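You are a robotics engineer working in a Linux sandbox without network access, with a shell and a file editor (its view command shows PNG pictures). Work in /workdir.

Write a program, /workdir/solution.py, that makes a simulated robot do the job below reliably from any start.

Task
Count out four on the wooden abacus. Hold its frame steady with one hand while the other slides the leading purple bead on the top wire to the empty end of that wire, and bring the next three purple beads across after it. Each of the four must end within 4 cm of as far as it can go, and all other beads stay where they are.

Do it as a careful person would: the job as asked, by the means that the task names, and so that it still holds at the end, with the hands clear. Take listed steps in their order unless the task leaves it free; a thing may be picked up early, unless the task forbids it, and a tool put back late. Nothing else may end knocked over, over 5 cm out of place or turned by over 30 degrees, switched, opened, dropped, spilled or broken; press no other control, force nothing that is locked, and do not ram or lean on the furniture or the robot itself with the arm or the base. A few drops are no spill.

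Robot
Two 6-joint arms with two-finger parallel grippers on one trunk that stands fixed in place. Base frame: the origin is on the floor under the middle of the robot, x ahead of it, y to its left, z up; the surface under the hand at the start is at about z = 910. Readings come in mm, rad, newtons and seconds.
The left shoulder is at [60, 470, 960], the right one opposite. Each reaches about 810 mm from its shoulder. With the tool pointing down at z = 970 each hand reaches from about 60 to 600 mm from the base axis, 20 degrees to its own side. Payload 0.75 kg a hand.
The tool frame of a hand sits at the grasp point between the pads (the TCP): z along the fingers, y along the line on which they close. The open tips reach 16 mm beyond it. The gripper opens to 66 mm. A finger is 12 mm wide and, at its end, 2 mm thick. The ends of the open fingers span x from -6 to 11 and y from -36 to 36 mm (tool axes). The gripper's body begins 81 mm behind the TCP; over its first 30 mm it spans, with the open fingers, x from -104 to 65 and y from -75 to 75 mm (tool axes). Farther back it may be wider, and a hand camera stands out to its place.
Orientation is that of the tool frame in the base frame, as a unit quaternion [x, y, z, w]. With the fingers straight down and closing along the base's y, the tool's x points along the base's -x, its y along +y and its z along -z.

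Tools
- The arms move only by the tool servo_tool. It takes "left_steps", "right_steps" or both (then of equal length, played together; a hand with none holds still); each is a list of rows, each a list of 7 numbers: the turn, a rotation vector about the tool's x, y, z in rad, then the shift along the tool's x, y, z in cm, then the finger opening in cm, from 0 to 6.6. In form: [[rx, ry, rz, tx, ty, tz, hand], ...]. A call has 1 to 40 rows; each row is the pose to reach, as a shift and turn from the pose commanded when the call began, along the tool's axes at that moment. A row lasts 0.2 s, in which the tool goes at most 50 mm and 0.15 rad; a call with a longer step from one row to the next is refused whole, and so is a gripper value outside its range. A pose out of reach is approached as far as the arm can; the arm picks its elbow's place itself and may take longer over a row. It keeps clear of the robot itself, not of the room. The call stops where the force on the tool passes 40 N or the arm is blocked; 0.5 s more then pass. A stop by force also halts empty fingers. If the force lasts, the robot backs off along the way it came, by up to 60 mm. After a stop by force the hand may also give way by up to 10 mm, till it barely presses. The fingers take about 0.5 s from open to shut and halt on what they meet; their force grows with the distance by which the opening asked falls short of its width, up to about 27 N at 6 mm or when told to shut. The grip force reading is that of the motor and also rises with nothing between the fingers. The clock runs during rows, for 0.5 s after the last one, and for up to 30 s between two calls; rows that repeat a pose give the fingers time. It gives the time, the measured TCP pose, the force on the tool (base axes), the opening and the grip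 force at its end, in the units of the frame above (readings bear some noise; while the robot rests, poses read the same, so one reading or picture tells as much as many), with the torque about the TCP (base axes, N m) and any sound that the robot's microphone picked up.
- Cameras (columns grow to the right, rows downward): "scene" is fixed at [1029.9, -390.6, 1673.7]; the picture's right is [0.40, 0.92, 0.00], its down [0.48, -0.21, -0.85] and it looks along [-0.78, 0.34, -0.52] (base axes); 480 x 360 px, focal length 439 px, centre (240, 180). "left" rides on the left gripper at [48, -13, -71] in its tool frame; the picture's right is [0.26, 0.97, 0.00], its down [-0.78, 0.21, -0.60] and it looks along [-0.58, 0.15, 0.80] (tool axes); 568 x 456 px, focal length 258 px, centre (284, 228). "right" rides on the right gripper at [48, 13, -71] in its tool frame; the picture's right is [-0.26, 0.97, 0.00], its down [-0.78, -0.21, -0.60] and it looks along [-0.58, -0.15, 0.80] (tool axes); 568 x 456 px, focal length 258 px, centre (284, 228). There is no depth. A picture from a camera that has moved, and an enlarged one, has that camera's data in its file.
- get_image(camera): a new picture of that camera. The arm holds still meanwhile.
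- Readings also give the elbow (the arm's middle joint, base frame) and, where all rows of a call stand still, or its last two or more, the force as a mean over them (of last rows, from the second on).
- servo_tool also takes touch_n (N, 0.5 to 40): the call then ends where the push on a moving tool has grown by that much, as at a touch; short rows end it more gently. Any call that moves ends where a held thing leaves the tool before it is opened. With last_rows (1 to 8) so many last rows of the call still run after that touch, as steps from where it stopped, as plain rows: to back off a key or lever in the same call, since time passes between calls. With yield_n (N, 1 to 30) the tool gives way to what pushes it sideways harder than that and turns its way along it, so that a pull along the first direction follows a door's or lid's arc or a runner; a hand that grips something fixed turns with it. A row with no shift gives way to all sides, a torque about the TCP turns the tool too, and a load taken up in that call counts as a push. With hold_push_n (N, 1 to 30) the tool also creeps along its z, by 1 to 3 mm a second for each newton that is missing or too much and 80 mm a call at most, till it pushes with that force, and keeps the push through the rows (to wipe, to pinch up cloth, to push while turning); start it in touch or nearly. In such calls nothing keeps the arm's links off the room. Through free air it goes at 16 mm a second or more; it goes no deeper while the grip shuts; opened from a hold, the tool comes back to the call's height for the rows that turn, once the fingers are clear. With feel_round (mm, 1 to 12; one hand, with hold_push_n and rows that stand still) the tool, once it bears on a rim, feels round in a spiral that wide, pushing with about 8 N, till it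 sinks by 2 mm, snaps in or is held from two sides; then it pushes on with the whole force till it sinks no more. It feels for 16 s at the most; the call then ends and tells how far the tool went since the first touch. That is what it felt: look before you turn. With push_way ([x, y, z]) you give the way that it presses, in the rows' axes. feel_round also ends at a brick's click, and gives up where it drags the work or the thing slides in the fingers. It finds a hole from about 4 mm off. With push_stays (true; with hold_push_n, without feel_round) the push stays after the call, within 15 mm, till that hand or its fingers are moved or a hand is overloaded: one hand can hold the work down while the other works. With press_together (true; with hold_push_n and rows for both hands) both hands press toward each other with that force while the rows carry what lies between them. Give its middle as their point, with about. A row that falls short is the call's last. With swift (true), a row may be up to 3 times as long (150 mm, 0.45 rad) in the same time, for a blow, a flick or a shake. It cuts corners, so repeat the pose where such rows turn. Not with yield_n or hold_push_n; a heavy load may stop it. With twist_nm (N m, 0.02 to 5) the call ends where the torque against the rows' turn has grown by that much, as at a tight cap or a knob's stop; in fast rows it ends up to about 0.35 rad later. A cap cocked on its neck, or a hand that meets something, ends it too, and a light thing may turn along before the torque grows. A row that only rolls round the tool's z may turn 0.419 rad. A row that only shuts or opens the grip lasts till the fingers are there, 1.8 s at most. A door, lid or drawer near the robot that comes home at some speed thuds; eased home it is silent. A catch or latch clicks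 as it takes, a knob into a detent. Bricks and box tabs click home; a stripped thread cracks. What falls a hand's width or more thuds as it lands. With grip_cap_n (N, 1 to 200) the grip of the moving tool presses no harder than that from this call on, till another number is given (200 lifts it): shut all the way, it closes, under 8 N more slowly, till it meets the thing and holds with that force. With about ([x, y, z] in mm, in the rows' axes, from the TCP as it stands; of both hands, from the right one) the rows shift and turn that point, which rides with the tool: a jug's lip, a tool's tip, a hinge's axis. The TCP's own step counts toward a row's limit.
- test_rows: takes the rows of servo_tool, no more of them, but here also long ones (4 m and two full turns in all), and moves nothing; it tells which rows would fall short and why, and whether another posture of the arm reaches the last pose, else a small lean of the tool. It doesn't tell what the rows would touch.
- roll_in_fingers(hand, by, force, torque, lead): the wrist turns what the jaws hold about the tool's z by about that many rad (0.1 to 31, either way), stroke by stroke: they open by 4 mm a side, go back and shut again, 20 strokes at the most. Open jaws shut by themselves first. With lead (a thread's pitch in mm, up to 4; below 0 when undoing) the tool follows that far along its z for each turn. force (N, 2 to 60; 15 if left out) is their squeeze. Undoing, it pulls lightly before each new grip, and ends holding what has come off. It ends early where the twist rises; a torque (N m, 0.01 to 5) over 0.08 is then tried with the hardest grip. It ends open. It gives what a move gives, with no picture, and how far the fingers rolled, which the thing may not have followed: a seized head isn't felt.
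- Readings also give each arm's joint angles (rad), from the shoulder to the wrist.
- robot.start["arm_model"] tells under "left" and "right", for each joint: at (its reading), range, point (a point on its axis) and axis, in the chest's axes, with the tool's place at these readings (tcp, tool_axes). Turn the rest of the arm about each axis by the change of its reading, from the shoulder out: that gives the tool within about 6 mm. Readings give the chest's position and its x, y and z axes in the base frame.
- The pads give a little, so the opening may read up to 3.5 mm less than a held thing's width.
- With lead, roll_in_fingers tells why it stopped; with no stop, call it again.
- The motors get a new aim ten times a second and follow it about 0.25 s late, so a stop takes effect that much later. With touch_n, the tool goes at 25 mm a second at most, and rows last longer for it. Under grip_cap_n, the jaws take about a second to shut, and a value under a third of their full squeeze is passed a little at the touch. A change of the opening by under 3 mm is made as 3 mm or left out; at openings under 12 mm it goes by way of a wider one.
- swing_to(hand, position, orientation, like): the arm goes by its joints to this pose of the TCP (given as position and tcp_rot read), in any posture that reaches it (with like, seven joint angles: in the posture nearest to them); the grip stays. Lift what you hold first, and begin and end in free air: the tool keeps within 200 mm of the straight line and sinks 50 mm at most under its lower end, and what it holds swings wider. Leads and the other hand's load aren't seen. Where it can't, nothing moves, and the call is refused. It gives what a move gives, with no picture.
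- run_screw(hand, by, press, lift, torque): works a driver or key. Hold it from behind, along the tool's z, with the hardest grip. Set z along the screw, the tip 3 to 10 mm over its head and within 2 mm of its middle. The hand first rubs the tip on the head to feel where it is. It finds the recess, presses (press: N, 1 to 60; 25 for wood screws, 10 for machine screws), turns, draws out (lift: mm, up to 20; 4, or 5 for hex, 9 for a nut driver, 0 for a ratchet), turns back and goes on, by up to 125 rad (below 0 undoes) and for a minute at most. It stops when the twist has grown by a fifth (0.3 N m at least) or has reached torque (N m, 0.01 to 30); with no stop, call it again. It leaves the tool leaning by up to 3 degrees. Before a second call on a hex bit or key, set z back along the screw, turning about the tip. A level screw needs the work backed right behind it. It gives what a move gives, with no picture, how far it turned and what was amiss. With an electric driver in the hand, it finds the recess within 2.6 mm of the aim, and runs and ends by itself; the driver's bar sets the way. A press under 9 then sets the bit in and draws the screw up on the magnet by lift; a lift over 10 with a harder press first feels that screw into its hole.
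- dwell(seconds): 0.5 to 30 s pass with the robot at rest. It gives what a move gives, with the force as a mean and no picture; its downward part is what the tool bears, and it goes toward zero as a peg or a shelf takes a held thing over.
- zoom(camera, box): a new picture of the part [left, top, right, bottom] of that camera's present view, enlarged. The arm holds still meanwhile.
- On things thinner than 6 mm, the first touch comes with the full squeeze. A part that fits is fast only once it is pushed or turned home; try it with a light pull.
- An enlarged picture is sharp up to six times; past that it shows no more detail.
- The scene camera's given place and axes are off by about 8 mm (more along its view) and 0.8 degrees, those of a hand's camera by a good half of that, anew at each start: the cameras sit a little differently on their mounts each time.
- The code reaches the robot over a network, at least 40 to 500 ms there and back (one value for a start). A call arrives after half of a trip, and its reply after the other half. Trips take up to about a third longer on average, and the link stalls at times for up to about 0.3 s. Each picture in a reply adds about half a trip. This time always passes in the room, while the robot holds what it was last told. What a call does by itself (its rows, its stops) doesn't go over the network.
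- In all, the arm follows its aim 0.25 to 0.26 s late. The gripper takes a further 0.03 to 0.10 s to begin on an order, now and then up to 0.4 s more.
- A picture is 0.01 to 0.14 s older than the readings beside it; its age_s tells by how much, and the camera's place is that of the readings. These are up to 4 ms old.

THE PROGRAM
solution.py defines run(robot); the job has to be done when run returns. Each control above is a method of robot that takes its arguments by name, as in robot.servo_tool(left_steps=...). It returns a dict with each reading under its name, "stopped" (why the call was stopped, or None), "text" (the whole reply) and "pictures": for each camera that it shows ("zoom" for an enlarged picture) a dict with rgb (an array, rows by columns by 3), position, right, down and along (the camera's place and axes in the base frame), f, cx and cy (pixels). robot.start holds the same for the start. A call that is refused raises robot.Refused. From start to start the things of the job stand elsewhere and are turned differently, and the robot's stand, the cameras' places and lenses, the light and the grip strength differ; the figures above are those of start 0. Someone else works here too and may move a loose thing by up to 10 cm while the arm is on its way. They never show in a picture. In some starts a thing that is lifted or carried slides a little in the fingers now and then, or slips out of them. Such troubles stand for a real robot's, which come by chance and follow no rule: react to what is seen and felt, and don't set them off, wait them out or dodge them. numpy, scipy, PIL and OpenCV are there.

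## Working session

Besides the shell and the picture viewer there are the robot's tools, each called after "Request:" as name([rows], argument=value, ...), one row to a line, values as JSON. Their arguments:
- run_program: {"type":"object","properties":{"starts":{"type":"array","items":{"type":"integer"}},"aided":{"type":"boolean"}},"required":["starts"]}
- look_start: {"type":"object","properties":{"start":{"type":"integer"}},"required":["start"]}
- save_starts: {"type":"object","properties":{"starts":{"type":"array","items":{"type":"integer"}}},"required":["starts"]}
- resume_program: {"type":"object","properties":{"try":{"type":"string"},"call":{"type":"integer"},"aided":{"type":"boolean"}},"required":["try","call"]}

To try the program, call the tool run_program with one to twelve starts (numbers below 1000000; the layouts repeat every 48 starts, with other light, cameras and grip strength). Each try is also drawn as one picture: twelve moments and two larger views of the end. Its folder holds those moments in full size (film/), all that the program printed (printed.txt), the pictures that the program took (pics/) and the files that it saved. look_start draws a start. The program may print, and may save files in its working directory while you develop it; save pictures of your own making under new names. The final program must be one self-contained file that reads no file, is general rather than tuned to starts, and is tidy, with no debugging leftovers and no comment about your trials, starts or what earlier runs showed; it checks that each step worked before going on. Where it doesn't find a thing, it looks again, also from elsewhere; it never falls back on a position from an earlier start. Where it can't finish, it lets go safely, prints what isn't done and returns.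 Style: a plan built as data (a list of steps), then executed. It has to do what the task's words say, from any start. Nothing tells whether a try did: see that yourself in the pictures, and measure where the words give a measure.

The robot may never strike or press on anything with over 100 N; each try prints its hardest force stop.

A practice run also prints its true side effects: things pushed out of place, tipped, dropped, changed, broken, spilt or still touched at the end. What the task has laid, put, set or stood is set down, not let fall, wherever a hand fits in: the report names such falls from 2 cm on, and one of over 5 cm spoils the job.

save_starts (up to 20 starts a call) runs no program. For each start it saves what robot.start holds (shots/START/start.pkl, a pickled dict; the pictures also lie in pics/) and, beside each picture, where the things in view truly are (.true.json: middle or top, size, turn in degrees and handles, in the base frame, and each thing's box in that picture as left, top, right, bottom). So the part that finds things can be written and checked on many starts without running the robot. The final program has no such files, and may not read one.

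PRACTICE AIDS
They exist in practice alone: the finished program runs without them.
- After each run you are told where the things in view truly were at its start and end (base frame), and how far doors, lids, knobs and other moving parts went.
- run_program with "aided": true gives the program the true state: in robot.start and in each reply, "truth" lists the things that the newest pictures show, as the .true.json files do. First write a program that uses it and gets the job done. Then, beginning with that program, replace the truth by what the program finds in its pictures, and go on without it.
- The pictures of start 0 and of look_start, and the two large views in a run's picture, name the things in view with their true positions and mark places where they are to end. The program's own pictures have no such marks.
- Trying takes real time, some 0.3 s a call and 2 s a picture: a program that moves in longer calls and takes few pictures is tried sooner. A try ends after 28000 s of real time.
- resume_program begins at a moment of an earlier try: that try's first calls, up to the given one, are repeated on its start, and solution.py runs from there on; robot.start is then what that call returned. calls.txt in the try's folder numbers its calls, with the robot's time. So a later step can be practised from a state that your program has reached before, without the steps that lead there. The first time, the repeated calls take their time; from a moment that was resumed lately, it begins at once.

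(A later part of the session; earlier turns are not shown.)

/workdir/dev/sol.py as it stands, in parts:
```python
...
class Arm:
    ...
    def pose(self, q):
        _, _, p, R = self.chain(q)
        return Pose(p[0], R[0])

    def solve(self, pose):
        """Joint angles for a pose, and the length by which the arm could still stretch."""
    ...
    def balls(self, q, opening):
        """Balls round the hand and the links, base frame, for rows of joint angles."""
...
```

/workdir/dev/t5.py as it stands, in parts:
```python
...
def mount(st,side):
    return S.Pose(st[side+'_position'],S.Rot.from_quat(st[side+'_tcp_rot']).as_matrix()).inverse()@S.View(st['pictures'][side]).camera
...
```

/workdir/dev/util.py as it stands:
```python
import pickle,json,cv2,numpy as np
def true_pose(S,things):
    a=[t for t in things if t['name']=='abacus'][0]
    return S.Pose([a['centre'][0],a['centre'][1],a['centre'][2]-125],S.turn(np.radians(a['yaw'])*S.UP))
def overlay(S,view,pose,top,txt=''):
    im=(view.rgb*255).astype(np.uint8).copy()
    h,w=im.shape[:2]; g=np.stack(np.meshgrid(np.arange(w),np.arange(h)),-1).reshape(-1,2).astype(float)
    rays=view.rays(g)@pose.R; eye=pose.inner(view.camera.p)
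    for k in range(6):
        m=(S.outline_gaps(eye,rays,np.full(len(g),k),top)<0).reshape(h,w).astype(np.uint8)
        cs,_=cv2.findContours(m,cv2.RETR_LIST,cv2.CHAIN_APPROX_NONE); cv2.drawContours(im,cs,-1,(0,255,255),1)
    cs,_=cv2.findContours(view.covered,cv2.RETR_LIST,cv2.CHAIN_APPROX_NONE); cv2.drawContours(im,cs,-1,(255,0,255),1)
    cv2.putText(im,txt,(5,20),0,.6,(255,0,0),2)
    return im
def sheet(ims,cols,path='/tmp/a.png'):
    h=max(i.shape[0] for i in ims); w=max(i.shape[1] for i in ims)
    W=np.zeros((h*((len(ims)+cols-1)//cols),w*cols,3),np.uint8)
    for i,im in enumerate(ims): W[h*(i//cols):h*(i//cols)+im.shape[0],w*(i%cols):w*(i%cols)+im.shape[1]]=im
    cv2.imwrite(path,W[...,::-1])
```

```bash
cd /workdir/dev; cat > p1_see.py <<'EOF'
"""Count out four on the abacus: one hand holds a post, the other slides four purple beads."""
from copy import copy
from itertools import product

import cv2
import numpy as np
from scipy.spatial.distance import cdist
from scipy.spatial.transform import Rotation as Rot

# Units are mm and rad. The abacus frame has its origin on the counter under the middle of the
# frame, u along the wires toward their empty end, v across them and z up.
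UP = np.array([0.0, 0.0, 1.0])
COUNTER_Z = 910.0
WIRE_Z = np.array([229.0, 184.0, 139.0, 94.0, 49.0])    # purple, blue, green, yellow, red
PITCH = 20.5
HOME = -151.0 + PITCH * np.arange(10)                   # bead middles, packed at the full end
TRAVEL = 116.0
END_U = HOME[-1] + TRAVEL
BEAD_RADIUS, BEAD_HALF = 12.9, 10.0                     # a bead taken as an ellipsoid
STRETCH = np.array([BEAD_RADIUS / BEAD_HALF, 1, 1])     # makes a ball of it
POST_U = 170.0
POST_HALF = np.array([7.7, 9.1, 125.0])
FOOT_HALF = np.array([7.7, 50.0, 6.2])
BOXES = [(np.array([u, 0, half[2]]), half)
         for u in (-POST_U, POST_U) for half in (POST_HALF, FOOT_HALF)]
MIDDLE = np.array([0.0, 0.0, 160.0])
TIP = np.array([4.2, 0.0, 16.0])                        # middle of the fingertips, tool frame
# Lowest and highest hue and saturation of the five rows and of the wood.
COLOURS = [(250, 305, 0.26, 1), (205, 238, 0.36, 1), (100, 155, 0.27, 1),
           (38, 56, 0.60, 1), (-12, 14, 0.45, 1), (24, 42, 0.36, 0.70)]
PURPLE, WOOD = 0, 5


class Trouble(Exception):
    """A step did not come out as it should."""


def unit(v):
    v = np.asarray(v, float)
    return v / np.maximum(np.linalg.norm(v, axis=-1, keepdims=True), 1e-9)


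def turn(vector):
    return Rot.from_rotvec(vector).as_matrix()


class Pose:
    """A frame given by its origin and its axes (columns)."""

    def __init__(self, p, R):
        self.p, self.R = np.array(p, float), np.array(R, float)

    def __matmul__(self, other):
        return Pose(self.outer(other.p), self.R @ other.R)

    def inverse(self):
        return Pose(-self.R.T @ self.p, self.R.T)

    def outer(self, points):
        return np.asarray(points, float) @ self.R.T + self.p

    def inner(self, points):
        return (np.asarray(points, float) - self.p) @ self.R

    def shifted(self, by):
        return Pose(self.p + by, self.R)

    def backed(self, distance):
        return self.shifted(-distance * self.R[:, 2])

    def turned(self, R, about):
        return Pose(about + R @ (self.p - about), R @ self.R)

    def levelled(self):
        upright = turn(np.arctan2(self.R[1, 0], self.R[0, 0]) * UP)
        return self.turned(upright @ self.R.T, self.outer(MIDDLE))

    def step_to(self, other):
        """The shift and the rotation vector that lead to another pose, in this one's axes."""
        return self.inner(other.p), Rot.from_matrix(self.R.T @ other.R).as_rotvec()


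# ---------------------------------------------------------------- finding the abacus in a picture

class View:
    """One picture with its camera, a mask for each colour and one for what the robot hides."""

    def __init__(self, picture):
        self.camera = Pose(picture["position"], Rot.from_matrix(
            np.c_[picture["right"], picture["down"], picture["along"]]).as_matrix())
        self.f = picture["f"]
        self.centre = np.array([picture["cx"], picture["cy"]]) - 0.5
        self.rgb = cv2.GaussianBlur(picture["rgb"].astype(np.float32) / 255, (0, 0), 0.7)
        self.size = np.array(self.rgb.shape[1::-1])
        hue, sat, val = cv2.split(cv2.cvtColor(self.rgb, cv2.COLOR_RGB2HSV))
        hue = np.where(hue > 330, hue - 360, hue)
        label = np.full(hue.shape, -1)
        for k, (h0, h1, s0, s1) in reversed(list(enumerate(COLOURS))):
            label[(hue > h0) & (hue < h1) & (sat > s0) & (sat <= s1) & (sat * val > 0.07)] = k
        self.masks = np.array([cv2.medianBlur((label == k).astype(np.uint8), 3) for k in range(6)])
        self.covered = np.zeros(hue.shape, np.uint8)

    def project(self, points):
        c = self.camera.inner(points)
        depth = np.maximum(c[..., 2], 1e-3)
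        return self.centre + self.f * c[..., :2] / depth[..., None], depth

    def pixels(self, points):
        """Row and column under each point, its depth, and whether it is in clear view."""
        xy, depth = self.project(points)
        col, row = np.moveaxis(np.clip(np.rint(xy), 0, self.size - 1).astype(int), -1, 0)
        seen = ((xy >= 0) & (xy <= self.size - 1)).all(-1) & (self.covered[row, col] == 0)
        return row, col, depth, seen

    def rays(self, xy):
        return unit(np.c_[(xy - self.centre) / self.f, np.ones(len(xy))]) @ self.camera.R.T

    def cover_fingers(self, tool, opening):
        corners = np.array([(11, -2, 18), (-3, -2, 18), (11, 3, 18), (-3, 3, 18), (26, -1, -45),
                            (-24, -1, -45), (30, 30, -40), (-24, 30, -40), (26, 0, -62), (-24, 0, -62)])
        for sign in (-1, 1):
            xy = self.project(tool.outer((corners + [0, opening / 2, 0]) * [1, sign, 1]))[0]
            cv2.fillConvexPoly(self.covered, cv2.convexHull(xy.clip(-5000, 5000).astype(np.int32)), 1)

    def cover_balls(self, balls, within):
        for (x, y), depth, radius in zip(*self.project(balls[:, :3]), balls[:, 3]):
            if radius < depth < within:
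                cv2.circle(self.covered, (int(x), int(y)), int(self.f * radius / depth) + 1, 1, -1)


def bead_middles(top):
    """Middles of all beads (row, bead, axis), given the places of those on the top wire."""
    u = np.vstack([top, np.tile(HOME, (4, 1))])
    return np.stack([u, 0 * u, 0 * u + WIRE_Z[:, None]], -1)


def probe_points(top):
    """Points of the abacus that must show a colour (weight > 0) or must not (weight < 0)."""
    probes = []
    for k, beads in enumerate(bead_middles(top)):
        probes += [(*middle, k, 1.0) for middle in beads]
        bare = [u for u in (-200, 62, 76, 95) if np.abs(beads[:, 0] - u).min() > 27]
        probes += [(u, 0, WIRE_Z[k], k, -1.0) for u in bare]
    probes += [(u, 0, z, WOOD, 0.6) for u in (-POST_U, POST_U) for z in np.linspace(25, 235, 8)]
    probes = np.array(probes)
    return probes[:, :3], probes[:, 3].astype(int), probes[:, 4]


def rough_fit(view, guess, spread, top, draws):
    """Search round a guess (spread: shift and turn, base axes) for the best match of colours."""
    points, colour, weight = probe_points(top)
    inside = np.array([cv2.distanceTransform(m, cv2.DIST_L2, 3)
                       - cv2.distanceTransform(1 - m, cv2.DIST_L2, 3) for m in view.masks])
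    pivot = guess.outer(MIDDLE)

    def score(x, blur):
        R = turn(x[:, 3:]) @ guess.R
        world = (points - MIDDLE) @ R.transpose(0, 2, 1) + (pivot + x[:, :3])[:, None]
        row, col, depth, seen = view.pixels(world)
        deep = inside[colour, row, col].clip(-500, 500) * depth / view.f
        match = np.clip((deep + blur) / (blur + 6), 0, 1)
        gain = np.where(weight > 0, match - 0.3, 2 * np.clip(deep / 6 + 0.5, 0, 1))
        return (seen * weight * gain).sum(1) - 0.3 * ((x / spread) ** 2).sum(1)

    random = np.random.default_rng(0)
    x = random.normal(size=(draws, 6)) * spread
    for blur in np.geomspace(30, 3, 14):
        best = x[np.argsort(-score(x, blur))[:80]]
        a, b, c = (best[random.integers(len(best), size=1200)] for _ in range(3))
        step = (b - c) * random.uniform(0, 0.7, (1200, 1))
        jitter = random.normal(size=(1200, 6)) * blur * np.minimum(
            [0.4, 0.4, 0.4, 0.003, 0.003, 0.003], np.array(spread) / 60)
        x = np.vstack([best, a + step + jitter])
    x = x[np.argmax(score(x, 3))]
    return guess.turned(turn(x[3:]), pivot).shifted(x[:3])


def outline_gaps(eye, rays, colour, top):
    """How far each ray (abacus frame) passes outside the parts of its colour."""
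    gaps = np.empty(len(rays))
    bead = colour != WOOD
    middles = ((bead_middles(top) - eye) * STRETCH)[colour[bead]]
    along = np.einsum("nbk,nk->nb", middles, unit(rays[bead] * STRETCH))
    gaps[bead] = np.sqrt(((middles ** 2).sum(-1) - along ** 2).min(1).clip(0)) - BEAD_RADIUS
    normals = unit(np.cross(rays[~bead, None], np.eye(3)))
    gaps[~bead] = np.min([(np.abs(normals @ (middle - eye)) - np.abs(normals) @ half).max(1)
                          for middle, half in BOXES], axis=0)
    return gaps


def outline_pixels(view):
    """Points on the borders of the coloured patches, with their colours."""
    found = []
    for k, mask in enumerate(view.masks):
        for down, right in ((1, 0), (0, 1)):
            row, col = np.nonzero(np.diff(mask, axis=right))
            clear = view.covered[row, col] == 0
            found.append(np.c_[col + right / 2, row + down / 2, np.full(len(row), k)][clear])
    found = np.vstack(found)
    return found[:, :2], found[:, 2].astype(int)


def fine_fit(view, pose, top, pivot, doubt):
    """Pull the model's outline onto the borders in the picture.

    doubt is the covariance of the pose's shift and of its turn about the pivot. The better pose
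    is returned with the doubt that is left.
    """
    xy, colour = outline_pixels(view)
    rays = view.rays(xy)

    def moved(x):
        return pose.turned(turn(x[3:]), pivot).shifted(x[:3])

    def gaps(x, chosen):
        trial = moved(x)
        return outline_gaps(trial.inner(view.camera.p), rays[chosen] @ trial.R, colour[chosen], top)

    x, known = np.zeros(6), np.linalg.inv(doubt)
    near = np.nonzero(np.abs(gaps(x, slice(None))) < 12)[0]
    near = np.random.default_rng(0).permutation(near)[:1500]
    nudges = np.diag([0.1, 0.1, 0.1, 0.001, 0.001, 0.001])
    for scale in np.r_[np.geomspace(4, 1, 10), 1, 1, 1]:
        r = gaps(x, near)
        J = np.stack([(gaps(x + nudge, near) - r) / nudge.sum() for nudge in nudges], 1)
        w = np.where(colour[near] == WOOD, 0.03, 0.06) / (1 + (r / scale) ** 2) ** 2
        sure = J.T @ (w[:, None] * J) + known
        x -= np.linalg.solve(sure, J.T @ (w * r) + known @ x)
    return moved(x), np.linalg.inv(sure)


def first_hits(eye, rays, top):
    """Colour of the part that each ray (abacus frame) meets first, or -1."""
    middles = (bead_middles(top).reshape(-1, 3) - eye) * STRETCH
    along = unit(rays * STRETCH) @ middles.T
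    met = ((middles ** 2).sum(1) - along ** 2 < BEAD_RADIUS ** 2) & (along > 0)
    depths = [np.where(met, along / np.linalg.norm(rays * STRETCH, axis=1)[:, None], np.inf)]
    for middle, half in BOXES:
        a, b = ((middle + side - eye) / (rays + 1e-12) for side in (-half, half))
        enter, leave = np.minimum(a, b).max(1), np.maximum(a, b).min(1)
        depths.append(np.where((enter < leave) & (enter > 0), enter, np.inf)[:, None])
    depths = np.hstack(depths)
    return np.where(np.isfinite(depths.min(1)), np.minimum(depths.argmin(1) // 10, WOOD), -1)


def agreement(view, pose, top):
    """Share of the model's pixels that show their colour, and the lead of hits over misses."""
    row, col = np.nonzero(view.covered[::3, ::3] == 0)
    row, col = 3 * row, 3 * col
    drawn = first_hits(pose.inner(view.camera.p), view.rays(np.c_[col, row]) @ pose.R, top)
    shown = view.masks[drawn, row, col][drawn >= 0]
    return shown.sum() / max(len(shown), 60), 2 * int(shown.sum()) - len(shown)


def find_in(view, guess, spread, top, pivot):
    """Search a picture for the abacus. Rows of beads also fit a bead off, so those are tried too."""
    rough = rough_fit(view, guess, np.array(spread), top, 12000)
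    doubt = np.diag([25, 25, 25, 0.06, 0.06, 0.06]) ** 2
    fits = [fine_fit(view, rough.shifted(k * PITCH * rough.R[:, 0]), top, pivot, doubt)
            for k in (0, -1, 1)]
    fits += [fine_fit(view, pose, top, pivot, doubt) for pose, _ in fits]
    return max(fits[3:], key=lambda fit: agreement(view, fit[0], top)[1])


def read_top_wire(view, pose, expected):
    """Places of the purple beads that best explain the picture; those out of view stay as expected."""
    u = np.arange(-165.0, 166.0)
    wire = np.c_[u, 0 * u, 0 * u + WIRE_Z[0]]
    eye = pose.inner(view.camera.p)
    sight = unit(wire - eye)
    across = unit(np.cross(sight, [1, 0, 0]))
    row, col, _, seen = view.pixels(pose.outer(wire + np.array([-4, 0, 4])[:, None, None] * across))
    clear = seen.all(0) & (first_hits(eye, sight, np.full(10, 1e4)) != WOOD) | (np.abs(u) > 999)
    purple = view.masks[PURPLE, row, col].any(0)
    unexplained = np.r_[0, np.cumsum(np.where(purple, 1.0, -0.7) * (clear | purple))]
    reach = np.hypot(BEAD_HALF, BEAD_RADIUS * sight[:, 0] / np.linalg.norm(sight[:, 1:], axis=1))
    before, after = (np.interp(u + side, np.r_[u, 166] - 0.5, unexplained) for side in (-reach, reach))
    between = np.where((u - reach) > (u + reach)[:, None], before - after[:, None], 0)
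    between[u - u[:, None] < PITCH - 0.6] = np.inf
    strange = 0.03 * np.abs(u - expected[:, None]).clip(None, 100)
    cost, choices = before + strange[0], []
    for k in range(1, 10):
        totals = cost[:, None] + between
        choices.append(totals.argmin(0))
        cost = totals.min(0) + strange[k]
    places = [np.argmin(cost + unexplained[-1] - after)]
    for choice in reversed(choices):
        places.append(choice[places[-1]])
    return u[places[::-1]]


def true_mount(view, mount, opening):
    """The hand camera's pose on its tool, shifted so that the fingertips lie where they show."""
    tool = view.camera @ mount.inverse()
    outline = TIP + [0, opening / 2, 0] + np.array(
        [[10.8, 13.7, -30], [4.8, 0.5, 0], [4.8, 0, 0], [-4.8, 0, 0], [-14.4, 2.1, -30]])

    def contrast(shifts, width):
        total = np.zeros(len(shifts))
        grey = np.log(cv2.GaussianBlur(view.rgb.max(2), (0, 0), width) + 0.1)
        for sign, (a, b) in product((-1, 1), ((0, 1), (2, 3), (3, 4))):
            edge = np.linspace(outline[a], outline[b], 12)[1:-1] * [1, sign, 1]
            xy = view.project(tool.outer(edge - shifts[:, None]))[0]
            out = unit(xy[:, -1:] - xy[:, :1])[..., ::-1] * [-sign, sign] * 1.5 * width
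            bright, dark = (cv2.remap(grey, (xy + d).astype(np.float32), None, cv2.INTER_LINEAR)
                            for d in (out, -out))
            total += np.clip(bright - dark, -0.2, 1.5).sum(1)
        return total

    best = np.zeros(3)
    for reach, count, width in ((14, 25, 2.0), (2, 11, 1.2), (0.5, 9, 0.8)):
        steps = np.linspace(-reach, reach, count)
        grid = np.stack(np.meshgrid(steps, steps, 1.5 * steps), -1).reshape(-1, 3)
        shifts = best + grid @ mount.R.T
        best = shifts[np.argmax(contrast(shifts, width))]
    return mount.shifted(best)
EOF
sed -i '/^END_U = /d' p2_plan.py
cat > t9.py <<'EOF'
import sol as S,sys,time
from util import *
np.set_printoptions(precision=1,suppress=True,linewidth=220,sign=' ')
for s in (0,9,14):
    log,notes=pickle.load(open(f'../runs/008_start{s}/log.pkl','rb')); st=log[0][2]; T=true_pose(S,st['truth'])
    stated={};true={};op={};state={}
    for k in('left','right'):
        v=S.View(st['pictures'][k]); stated[k]=S.Pose(st[k+'_position'],S.Rot.from_quat(st[k+'_tcp_rot']).as_matrix()).inverse()@v.camera; true[k]=S.true_mount(v,stated[k],66)
    for tag,side,p,R,i in notes:
        r=log[i][2]
        if side+'_position' in r: op[side]=r[side+'_opening']; continue
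        v=S.View(r['pictures'][side]); tool=v.camera@stated[side].inverse(); v.camera=tool@true[side]; v.cover_fingers(tool,op[side]); tip=tool.outer(S.TIP); t=time.time()
        if side not in state: P,C=S.find_in(v,T,[15,15,15,.05,.05,.05],S.HOME,tip)
        else:
            d,E,C,tip0=state[side]; far=np.linalg.norm(tip-tip0)
            real=tool.turned(E,tip).shifted(d); g=tool@real.inverse()@T
            P,C=S.fine_fit(v,g,S.HOME,tip,C+np.diag([.5+.025*far]*3+[.003+.0001*far]*3)**2)
        real=T@P.inverse()@tool; state[side]=(real.outer(S.TIP)-tip,real.R@tool.R.T,C,tip)
        a=S.agreement(v,P,S.HOME)
        print(s,side[0],f'{tag:8s} {a[0]:.2f} {a[1]:5d}',state[side][0],np.degrees(S.Rot.from_matrix(state[side][1]).as_rotvec()),np.sqrt(np.diag(C))[:3],(S.read_top_wire(v,P,S.HOME)-S.HOME)[[0,5,9]],'%.1fs'%(time.time()-t))
EOF
cat p1_see.py p2_plan.py > sol.py; python t9.py
```

```text
0 r far      0.86   480 [ -0.2 -12.8   4.8] [ 5.  -5.  -0.1] [ 0.9  1.3  2.9] [ 0.  -0.5 19.5] 0.9s
0 r hold110  0.88   743 [  1.4 -11.4   6.4] [ 5.  -5.  -0.5] [ 0.7  1.   1.9] [ 0.  -0.5 -0.5] 0.1s
0 r hold60   0.90  1198 [  2.7 -10.5   8.4] [ 4.8 -4.9 -0.7] [ 0.7  0.9  1.3] [ 0.  -0.5 -0.5] 0.1s
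0 r hold30   0.91  1723 [  3.5 -10.2   9.8] [ 4.6 -4.7 -0.5] [ 0.4  0.8  0.7] [ 0.  -0.5 -0.5] 0.1s
0 r hold33   0.91  1750 [  3.6 -10.1   9.9] [ 4.5 -4.7 -0.4] [ 0.4  0.7  0.6] [ 0.  -0.5 -0.5] 0.1s
0 r hold38   0.92  1652 [ 3.7 -9.9  9.9] [ 4.5 -4.7 -0.5] [ 0.4  0.6  0.6] [ 0.  -0.5 -0.5] 0.1s
0 r hold48   0.92  1426 [ 3.3 -9.9  9.9] [ 4.5 -4.7 -0.5] [ 0.5  0.7  0.6] [ 0.  -0.5 -0.5] 0.1s
0 r hold60   0.91  1125 [ 2.4 -9.8  9.8] [ 4.4 -4.8 -0.7] [ 0.5  0.7  0.8] [ 0.  -0.5 17.5] 0.1s
0 r hold110  0.89   696 [  1.2 -10.1  10.2] [ 4.3 -4.9 -0.4] [ 0.6  1.   1.3] [ 0.  -0.5 25.5] 0.1s
0 l far      0.90  1286 [ -0.5   7.9 -13.5] [-3.9  2.9  0.9] [ 1.3  1.   1.2] [ 0.  -0.5 -1.5] 0.8s
0 l s110     0.91  1535 [  0.6   8.6 -12. ] [-4.1  3.1  0.8] [ 0.9  0.7  0.7] [ 0.  -0.5 -1.5] 0.1s
0 l s50      0.89  1658 [  1.8   9.1 -10.3] [-4.4  3.4  0.7] [ 0.8  0.5  0.5] [ 0.  -0.5 -2.5] 0.1s
0 l u55      0.91  1449 [  2.4   9.4 -10.1] [-4.4  3.5  0.7] [ 0.7  0.4  0.5] [ 0.  -0.5 -2.5] 0.1s
0 l u105     0.94  1940 [ 1.8  9.  -9.7] [-4.2  3.5  0.9] [ 1.   0.3  0.7] [-1.  -3.5 -5.5] 0.1s
0 l u140     0.94  2568 [  0.3   9.8 -10. ] [-4.3  3.8  1.1] [ 1.2  0.5  0.8] [-1.  -3.5 -5.5] 0.1s
0 l u120     0.96  2193 [ -0.5   9.9 -10. ] [-4.4  3.8  1.2] [ 1.   0.3  0.7] [ 0.  -2.5 -4.5] 0.1s
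0 l u33      0.90  1691 [  2.4   9.4 -10.2] [-4.6  3.6  0.8] [ 0.8  0.5  0.5] [ 0.  -0.5 -1.5] 0.1s
0 l u-28     0.91  3917 [ 2.4  7.7 -9.3] [-4.6  3.5  0.6] [ 0.7  0.4  0.3] [ 0.  -0.5 -0.5] 0.1s
0 l z30      0.92  3368 [ 2.1  7.1 -8.9] [-4.6  3.5  0.5] [ 0.8  0.5  0.3] [  0.    0.5  21.5] 0.1s
0 l z0       0.91  3830 [ 2.4  7.4 -9.2] [-4.5  3.5  0.5] [ 0.6  0.4  0.3] [ 0.  -0.5 -1.5] 0.1s
0 l waited   0.91  3913 [ 2.5  7.5 -9.3] [-4.5  3.5  0.5] [ 0.5  0.3  0.3] [ 0.  -0.5 -1.5] 0.1s
0 l s110     0.90  1660 [  2.    8.9 -11.2] [-4.1  3.5  0.7] [ 0.9  0.7  0.8] [ 0.  -0.5 -0.5] 0.1s
9 r far      0.95   467 [  4.4  10.1  19.9] [ 1.7  0.1 -0.4] [ 7.9  7.7  8.9] [ 0.  -0.5 -0.5] 0.8s
9 r hold110  0.97   672 [  5.    7.7  22.5] [ 0.8  0.1 -0.3] [ 3.2  4.9  6. ] [ 0.  -0.5 -0.5] 0.1s
9 r hold60   0.97  1064 [  6.8   3.5  22. ] [ 0.8  0.3  0.1] [ 1.3  3.2  4.6] [ 0.  -0.5 -0.5] 0.1s
9 r hold30   0.96  1481 [  7.    0.6  19.8] [ 1.5  0.6 -0. ] [ 0.6  2.3  4.1] [ 0.  -0.5 -0.5] 0.2s
9 r hold33   0.97  1489 [ 7.2 -0.5 19.3] [ 2.   0.8 -0. ] [ 0.6  1.8  3.6] [ 0.  -0.5 -0.5] 0.1s
9 r hold38   0.98  1413 [ 7.2 -0.8 18.9] [ 2.3  0.9 -0. ] [ 0.7  1.6  3.3] [ 0.  -0.5 -0.5] 0.1s
9 r hold48   0.99  1279 [ 7.2 -0.8 18.5] [ 2.5  0.9  0. ] [ 0.9  1.5  3.1] [ 0.  -0.5 -0.5] 0.1s
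9 r hold60   0.99  1160 [ 7.1 -0.6 18.4] [ 2.6  0.9  0. ] [ 1.1  1.6  3. ] [ 0.  -0.5 -0.5] 0.1s
9 r hold110  0.99   751 [  7.    0.2  18.3] [ 2.2  0.6 -0. ] [ 1.8  2.1  2.5] [ 0.  -0.5 -0.5] 0.1s
9 l far      0.88  1026 [-11.7 -15.    3.6] [-1.3 -0.3  0.1] [ 2.2  0.9  1.2] [ 0.  -0.5  1.5] 0.9s
9 l s110     0.88  1370 [-10.6 -14.    2.6] [-1.1 -0.1 -0. ] [ 1.3  0.7  0.7] [ 0.  -0.5  1.5] 0.1s
9 l s50      0.91  2159 [ -9.9 -12.2   1.5] [-1.1 -0.1 -0.2] [ 0.9  0.5  0.4] [ 0.   0.5  2.5] 0.1s
9 l u55      0.90  1654 [ -9.8 -11.6   1.6] [-1.2 -0.2 -0.4] [ 0.8  0.4  0.4] [ 0.  -0.5  2.5] 0.1s
9 l u105     0.75   611 [-10.3 -11.9   1.8] [-1.5  0.2 -0.4] [ 1.4  1.3  1.7] [ 0.  -0.5 -0.5] 0.1s
9 l u140     0.89  1228 [-9.8 -9.5  3. ] [-1.2 -0.  -0.3] [ 1.6  1.4  1.8] [ 0.  -0.5 -0.5] 0.1s
9 l u120     0.81  1033 [-10.3  -9.5   3. ] [-1.2 -0.1 -0.4] [ 1.6  1.4  2. ] [ 0.  -0.5 -0.5] 0.1s
9 l u33      0.91  2290 [ -9.8 -11.7   1.5] [-1.1 -0.  -0.4] [ 0.8  0.5  0.4] [ 0.  -0.5  1.5] 0.1s
9 l u-28     0.92  3659 [-10.4 -11.7   1.1] [-1.2  0.  -0.6] [ 0.8  0.5  0.4] [ 0.  -0.5  2.5] 0.1s
9 l z30      0.93  3185 [ -9.9 -11.6   2.1] [-1.3 -0.2 -0.6] [ 0.8  0.6  0.4] [ 0.  -0.5  2.5] 0.1s
9 l z0       0.92  3394 [-10.3 -11.7   1.4] [-1.3  0.  -0.7] [ 0.7  0.5  0.3] [ 0.  -0.5  2.5] 0.1s
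9 l waited   0.92  3445 [-10.2 -11.7   1.4] [-1.3  0.  -0.7] [ 0.7  0.4  0.3] [ 0.  -0.5  2.5] 0.1s
9 l s110     0.88  1386 [ -9.8 -12.3   2.4] [-1.2  0.  -0.8] [ 1.2  0.7  0.7] [ 0.  -0.5  1.5] 0.1s
14 r far      0.82   463 [ -2.3 -13.5 -13.8] [ 1.1 -2.  -2.2] [ 1.4  2.3  3.3] [ 0.  -0.5 55.5] 0.8s
14 r hold110  0.83   614 [ -1.8 -11.3 -12.1] [ 1.  -2.1 -2. ] [ 1.   1.6  2.2] [ 0.  -0.5 51.5] 0.1s
14 r hold60   0.83   883 [-1.6 -9.  -9.7] [ 0.8 -2.2 -1.9] [ 0.8  1.5  1.6] [ 0.  -0.5 43.5] 0.1s
14 r hold30   0.87  1359 [-1.3 -6.8 -7.8] [ 0.3 -2.2 -1.9] [ 0.6  1.2  1.5] [ 0.  -0.5 30.5] 0.1s
14 r hold33   0.86  1352 [-0.9 -5.9 -6.8] [-0.1 -2.1 -1.9] [ 0.4  1.   1.2] [ 0.  -0.5 34.5] 0.1s
14 r hold38   0.87  1393 [-0.8 -5.1 -6.3] [-0.4 -1.9 -1.9] [ 0.4  0.9  1. ] [ 0.  -0.5 34.5] 0.1s
14 r hold48   0.85  1187 [-0.6 -4.7 -6. ] [-0.6 -1.9 -1.9] [ 0.4  0.8  1. ] [ 0.  -0.5 41.5] 0.1s
14 r hold60   0.86  1067 [-0.2 -4.3 -5.6] [-0.7 -1.8 -1.9] [ 0.4  0.8  1. ] [ 0.  -0.5 47.5] 0.1s
14 r hold110  0.87   748 [ 0.5 -4.5 -5.5] [-0.9 -1.5 -1.9] [ 0.6  1.1  1.5] [ 0.  -0.5 56.5] 0.1s
14 l far      0.82  1167 [-7.8 -2.2  3.3] [ 2.6 -4.5 -2.7] [ 1.9  1.   0.9] [ 0.  -0.5 -0.5] 0.9s
14 l s110     0.85  1416 [-7.5 -3.3  4. ] [ 2.8 -4.4 -2.8] [ 1.3  0.8  0.7] [ 0.  -0.5 -0.5] 0.1s
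14 l s50      0.87  2053 [-6.6 -4.5  4.7] [ 3.2 -4.3 -2.6] [ 0.9  0.6  0.5] [ 0.  -0.5  0.5] 0.1s
14 l u55      0.88  1808 [-6.2 -5.1  4.3] [ 3.3 -4.1 -2.7] [ 0.8  0.5  0.4] [ 0.  -0.5 -1.5] 0.1s
14 l u105     0.84   878 [-6.2 -4.7  4. ] [ 3.6 -4.1 -2.8] [ 1.   1.2  0.7] [ 0.  -1.5 -3.5] 0.1s
14 l u140     0.90  2219 [-5.6 -6.7  3.6] [ 3.8 -4.  -2.9] [ 1.1  0.5  0.8] [ 0.  -0.5 -2.5] 0.1s
14 l u120     0.83   978 [-5.1 -6.8  3.5] [ 3.8 -3.9 -2.9] [ 0.9  0.5  0.8] [ 0.  -0.5 -1.5] 0.1s
14 l u33      0.87  2091 [-5.  -6.   4.6] [ 3.6 -3.8 -2.7] [ 0.9  0.6  0.5] [ 0.  -0.5 -0.5] 0.1s
14 l u-28     0.85  3169 [-4.8 -6.5  4.9] [ 3.5 -3.9 -2.6] [ 0.8  0.6  0.5] [  0.   18.5  19.5] 0.1s
14 l z30      0.87  2676 [-4.7 -6.   5.1] [ 3.7 -3.9 -2.4] [ 0.8  0.6  0.6] [   3.    30.5  115.5] 0.1s
14 l z0       0.84  3268 [-5.  -6.5  5. ] [ 3.5 -3.9 -2.5] [ 0.7  0.5  0.5] [  0.   19.5  20.5] 0.1s
14 l waited   0.84  3282 [-4.9 -6.5  4.8] [ 3.5 -3.9 -2.6] [ 0.6  0.5  0.4] [  0.   19.5  20.5] 0.1s
14 l s110     0.85  1674 [-5.6 -6.   4.6] [ 3.3 -4.  -2.8] [ 1.1  0.8  0.6] [ 0.  -0.5 -0.5] 0.1s
```

```bash
cd /workdir/dev; cat > /tmp/x.py <<'EOF'
import sys; sys.path.insert(0,'/workdir/dev')
import sol as S
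from util import *
ims=[]
for s,tags in ((14,('z30','u-28')),(0,('z30',))):
    log,notes=pickle.load(open(f'../runs/008_start{s}/log.pkl','rb'))
    for tag,side,p,R,i in notes:
        r=log[i][2]
        if tag in tags and 'pictures' in r and side in r['pictures']:
            v=S.View(r['pictures'][side]); im=r['pictures'][side]['rgb'].copy()
            cs,_=cv2.findContours(v.masks[0],cv2.RETR_LIST,cv2.CHAIN_APPROX_NONE); cv2.drawContours(im,cs,-1,(0,255,255),1); ims.append(im)
sheet(ims,3)
EOF
python /tmp/x.py
```

```text
(no output)
```

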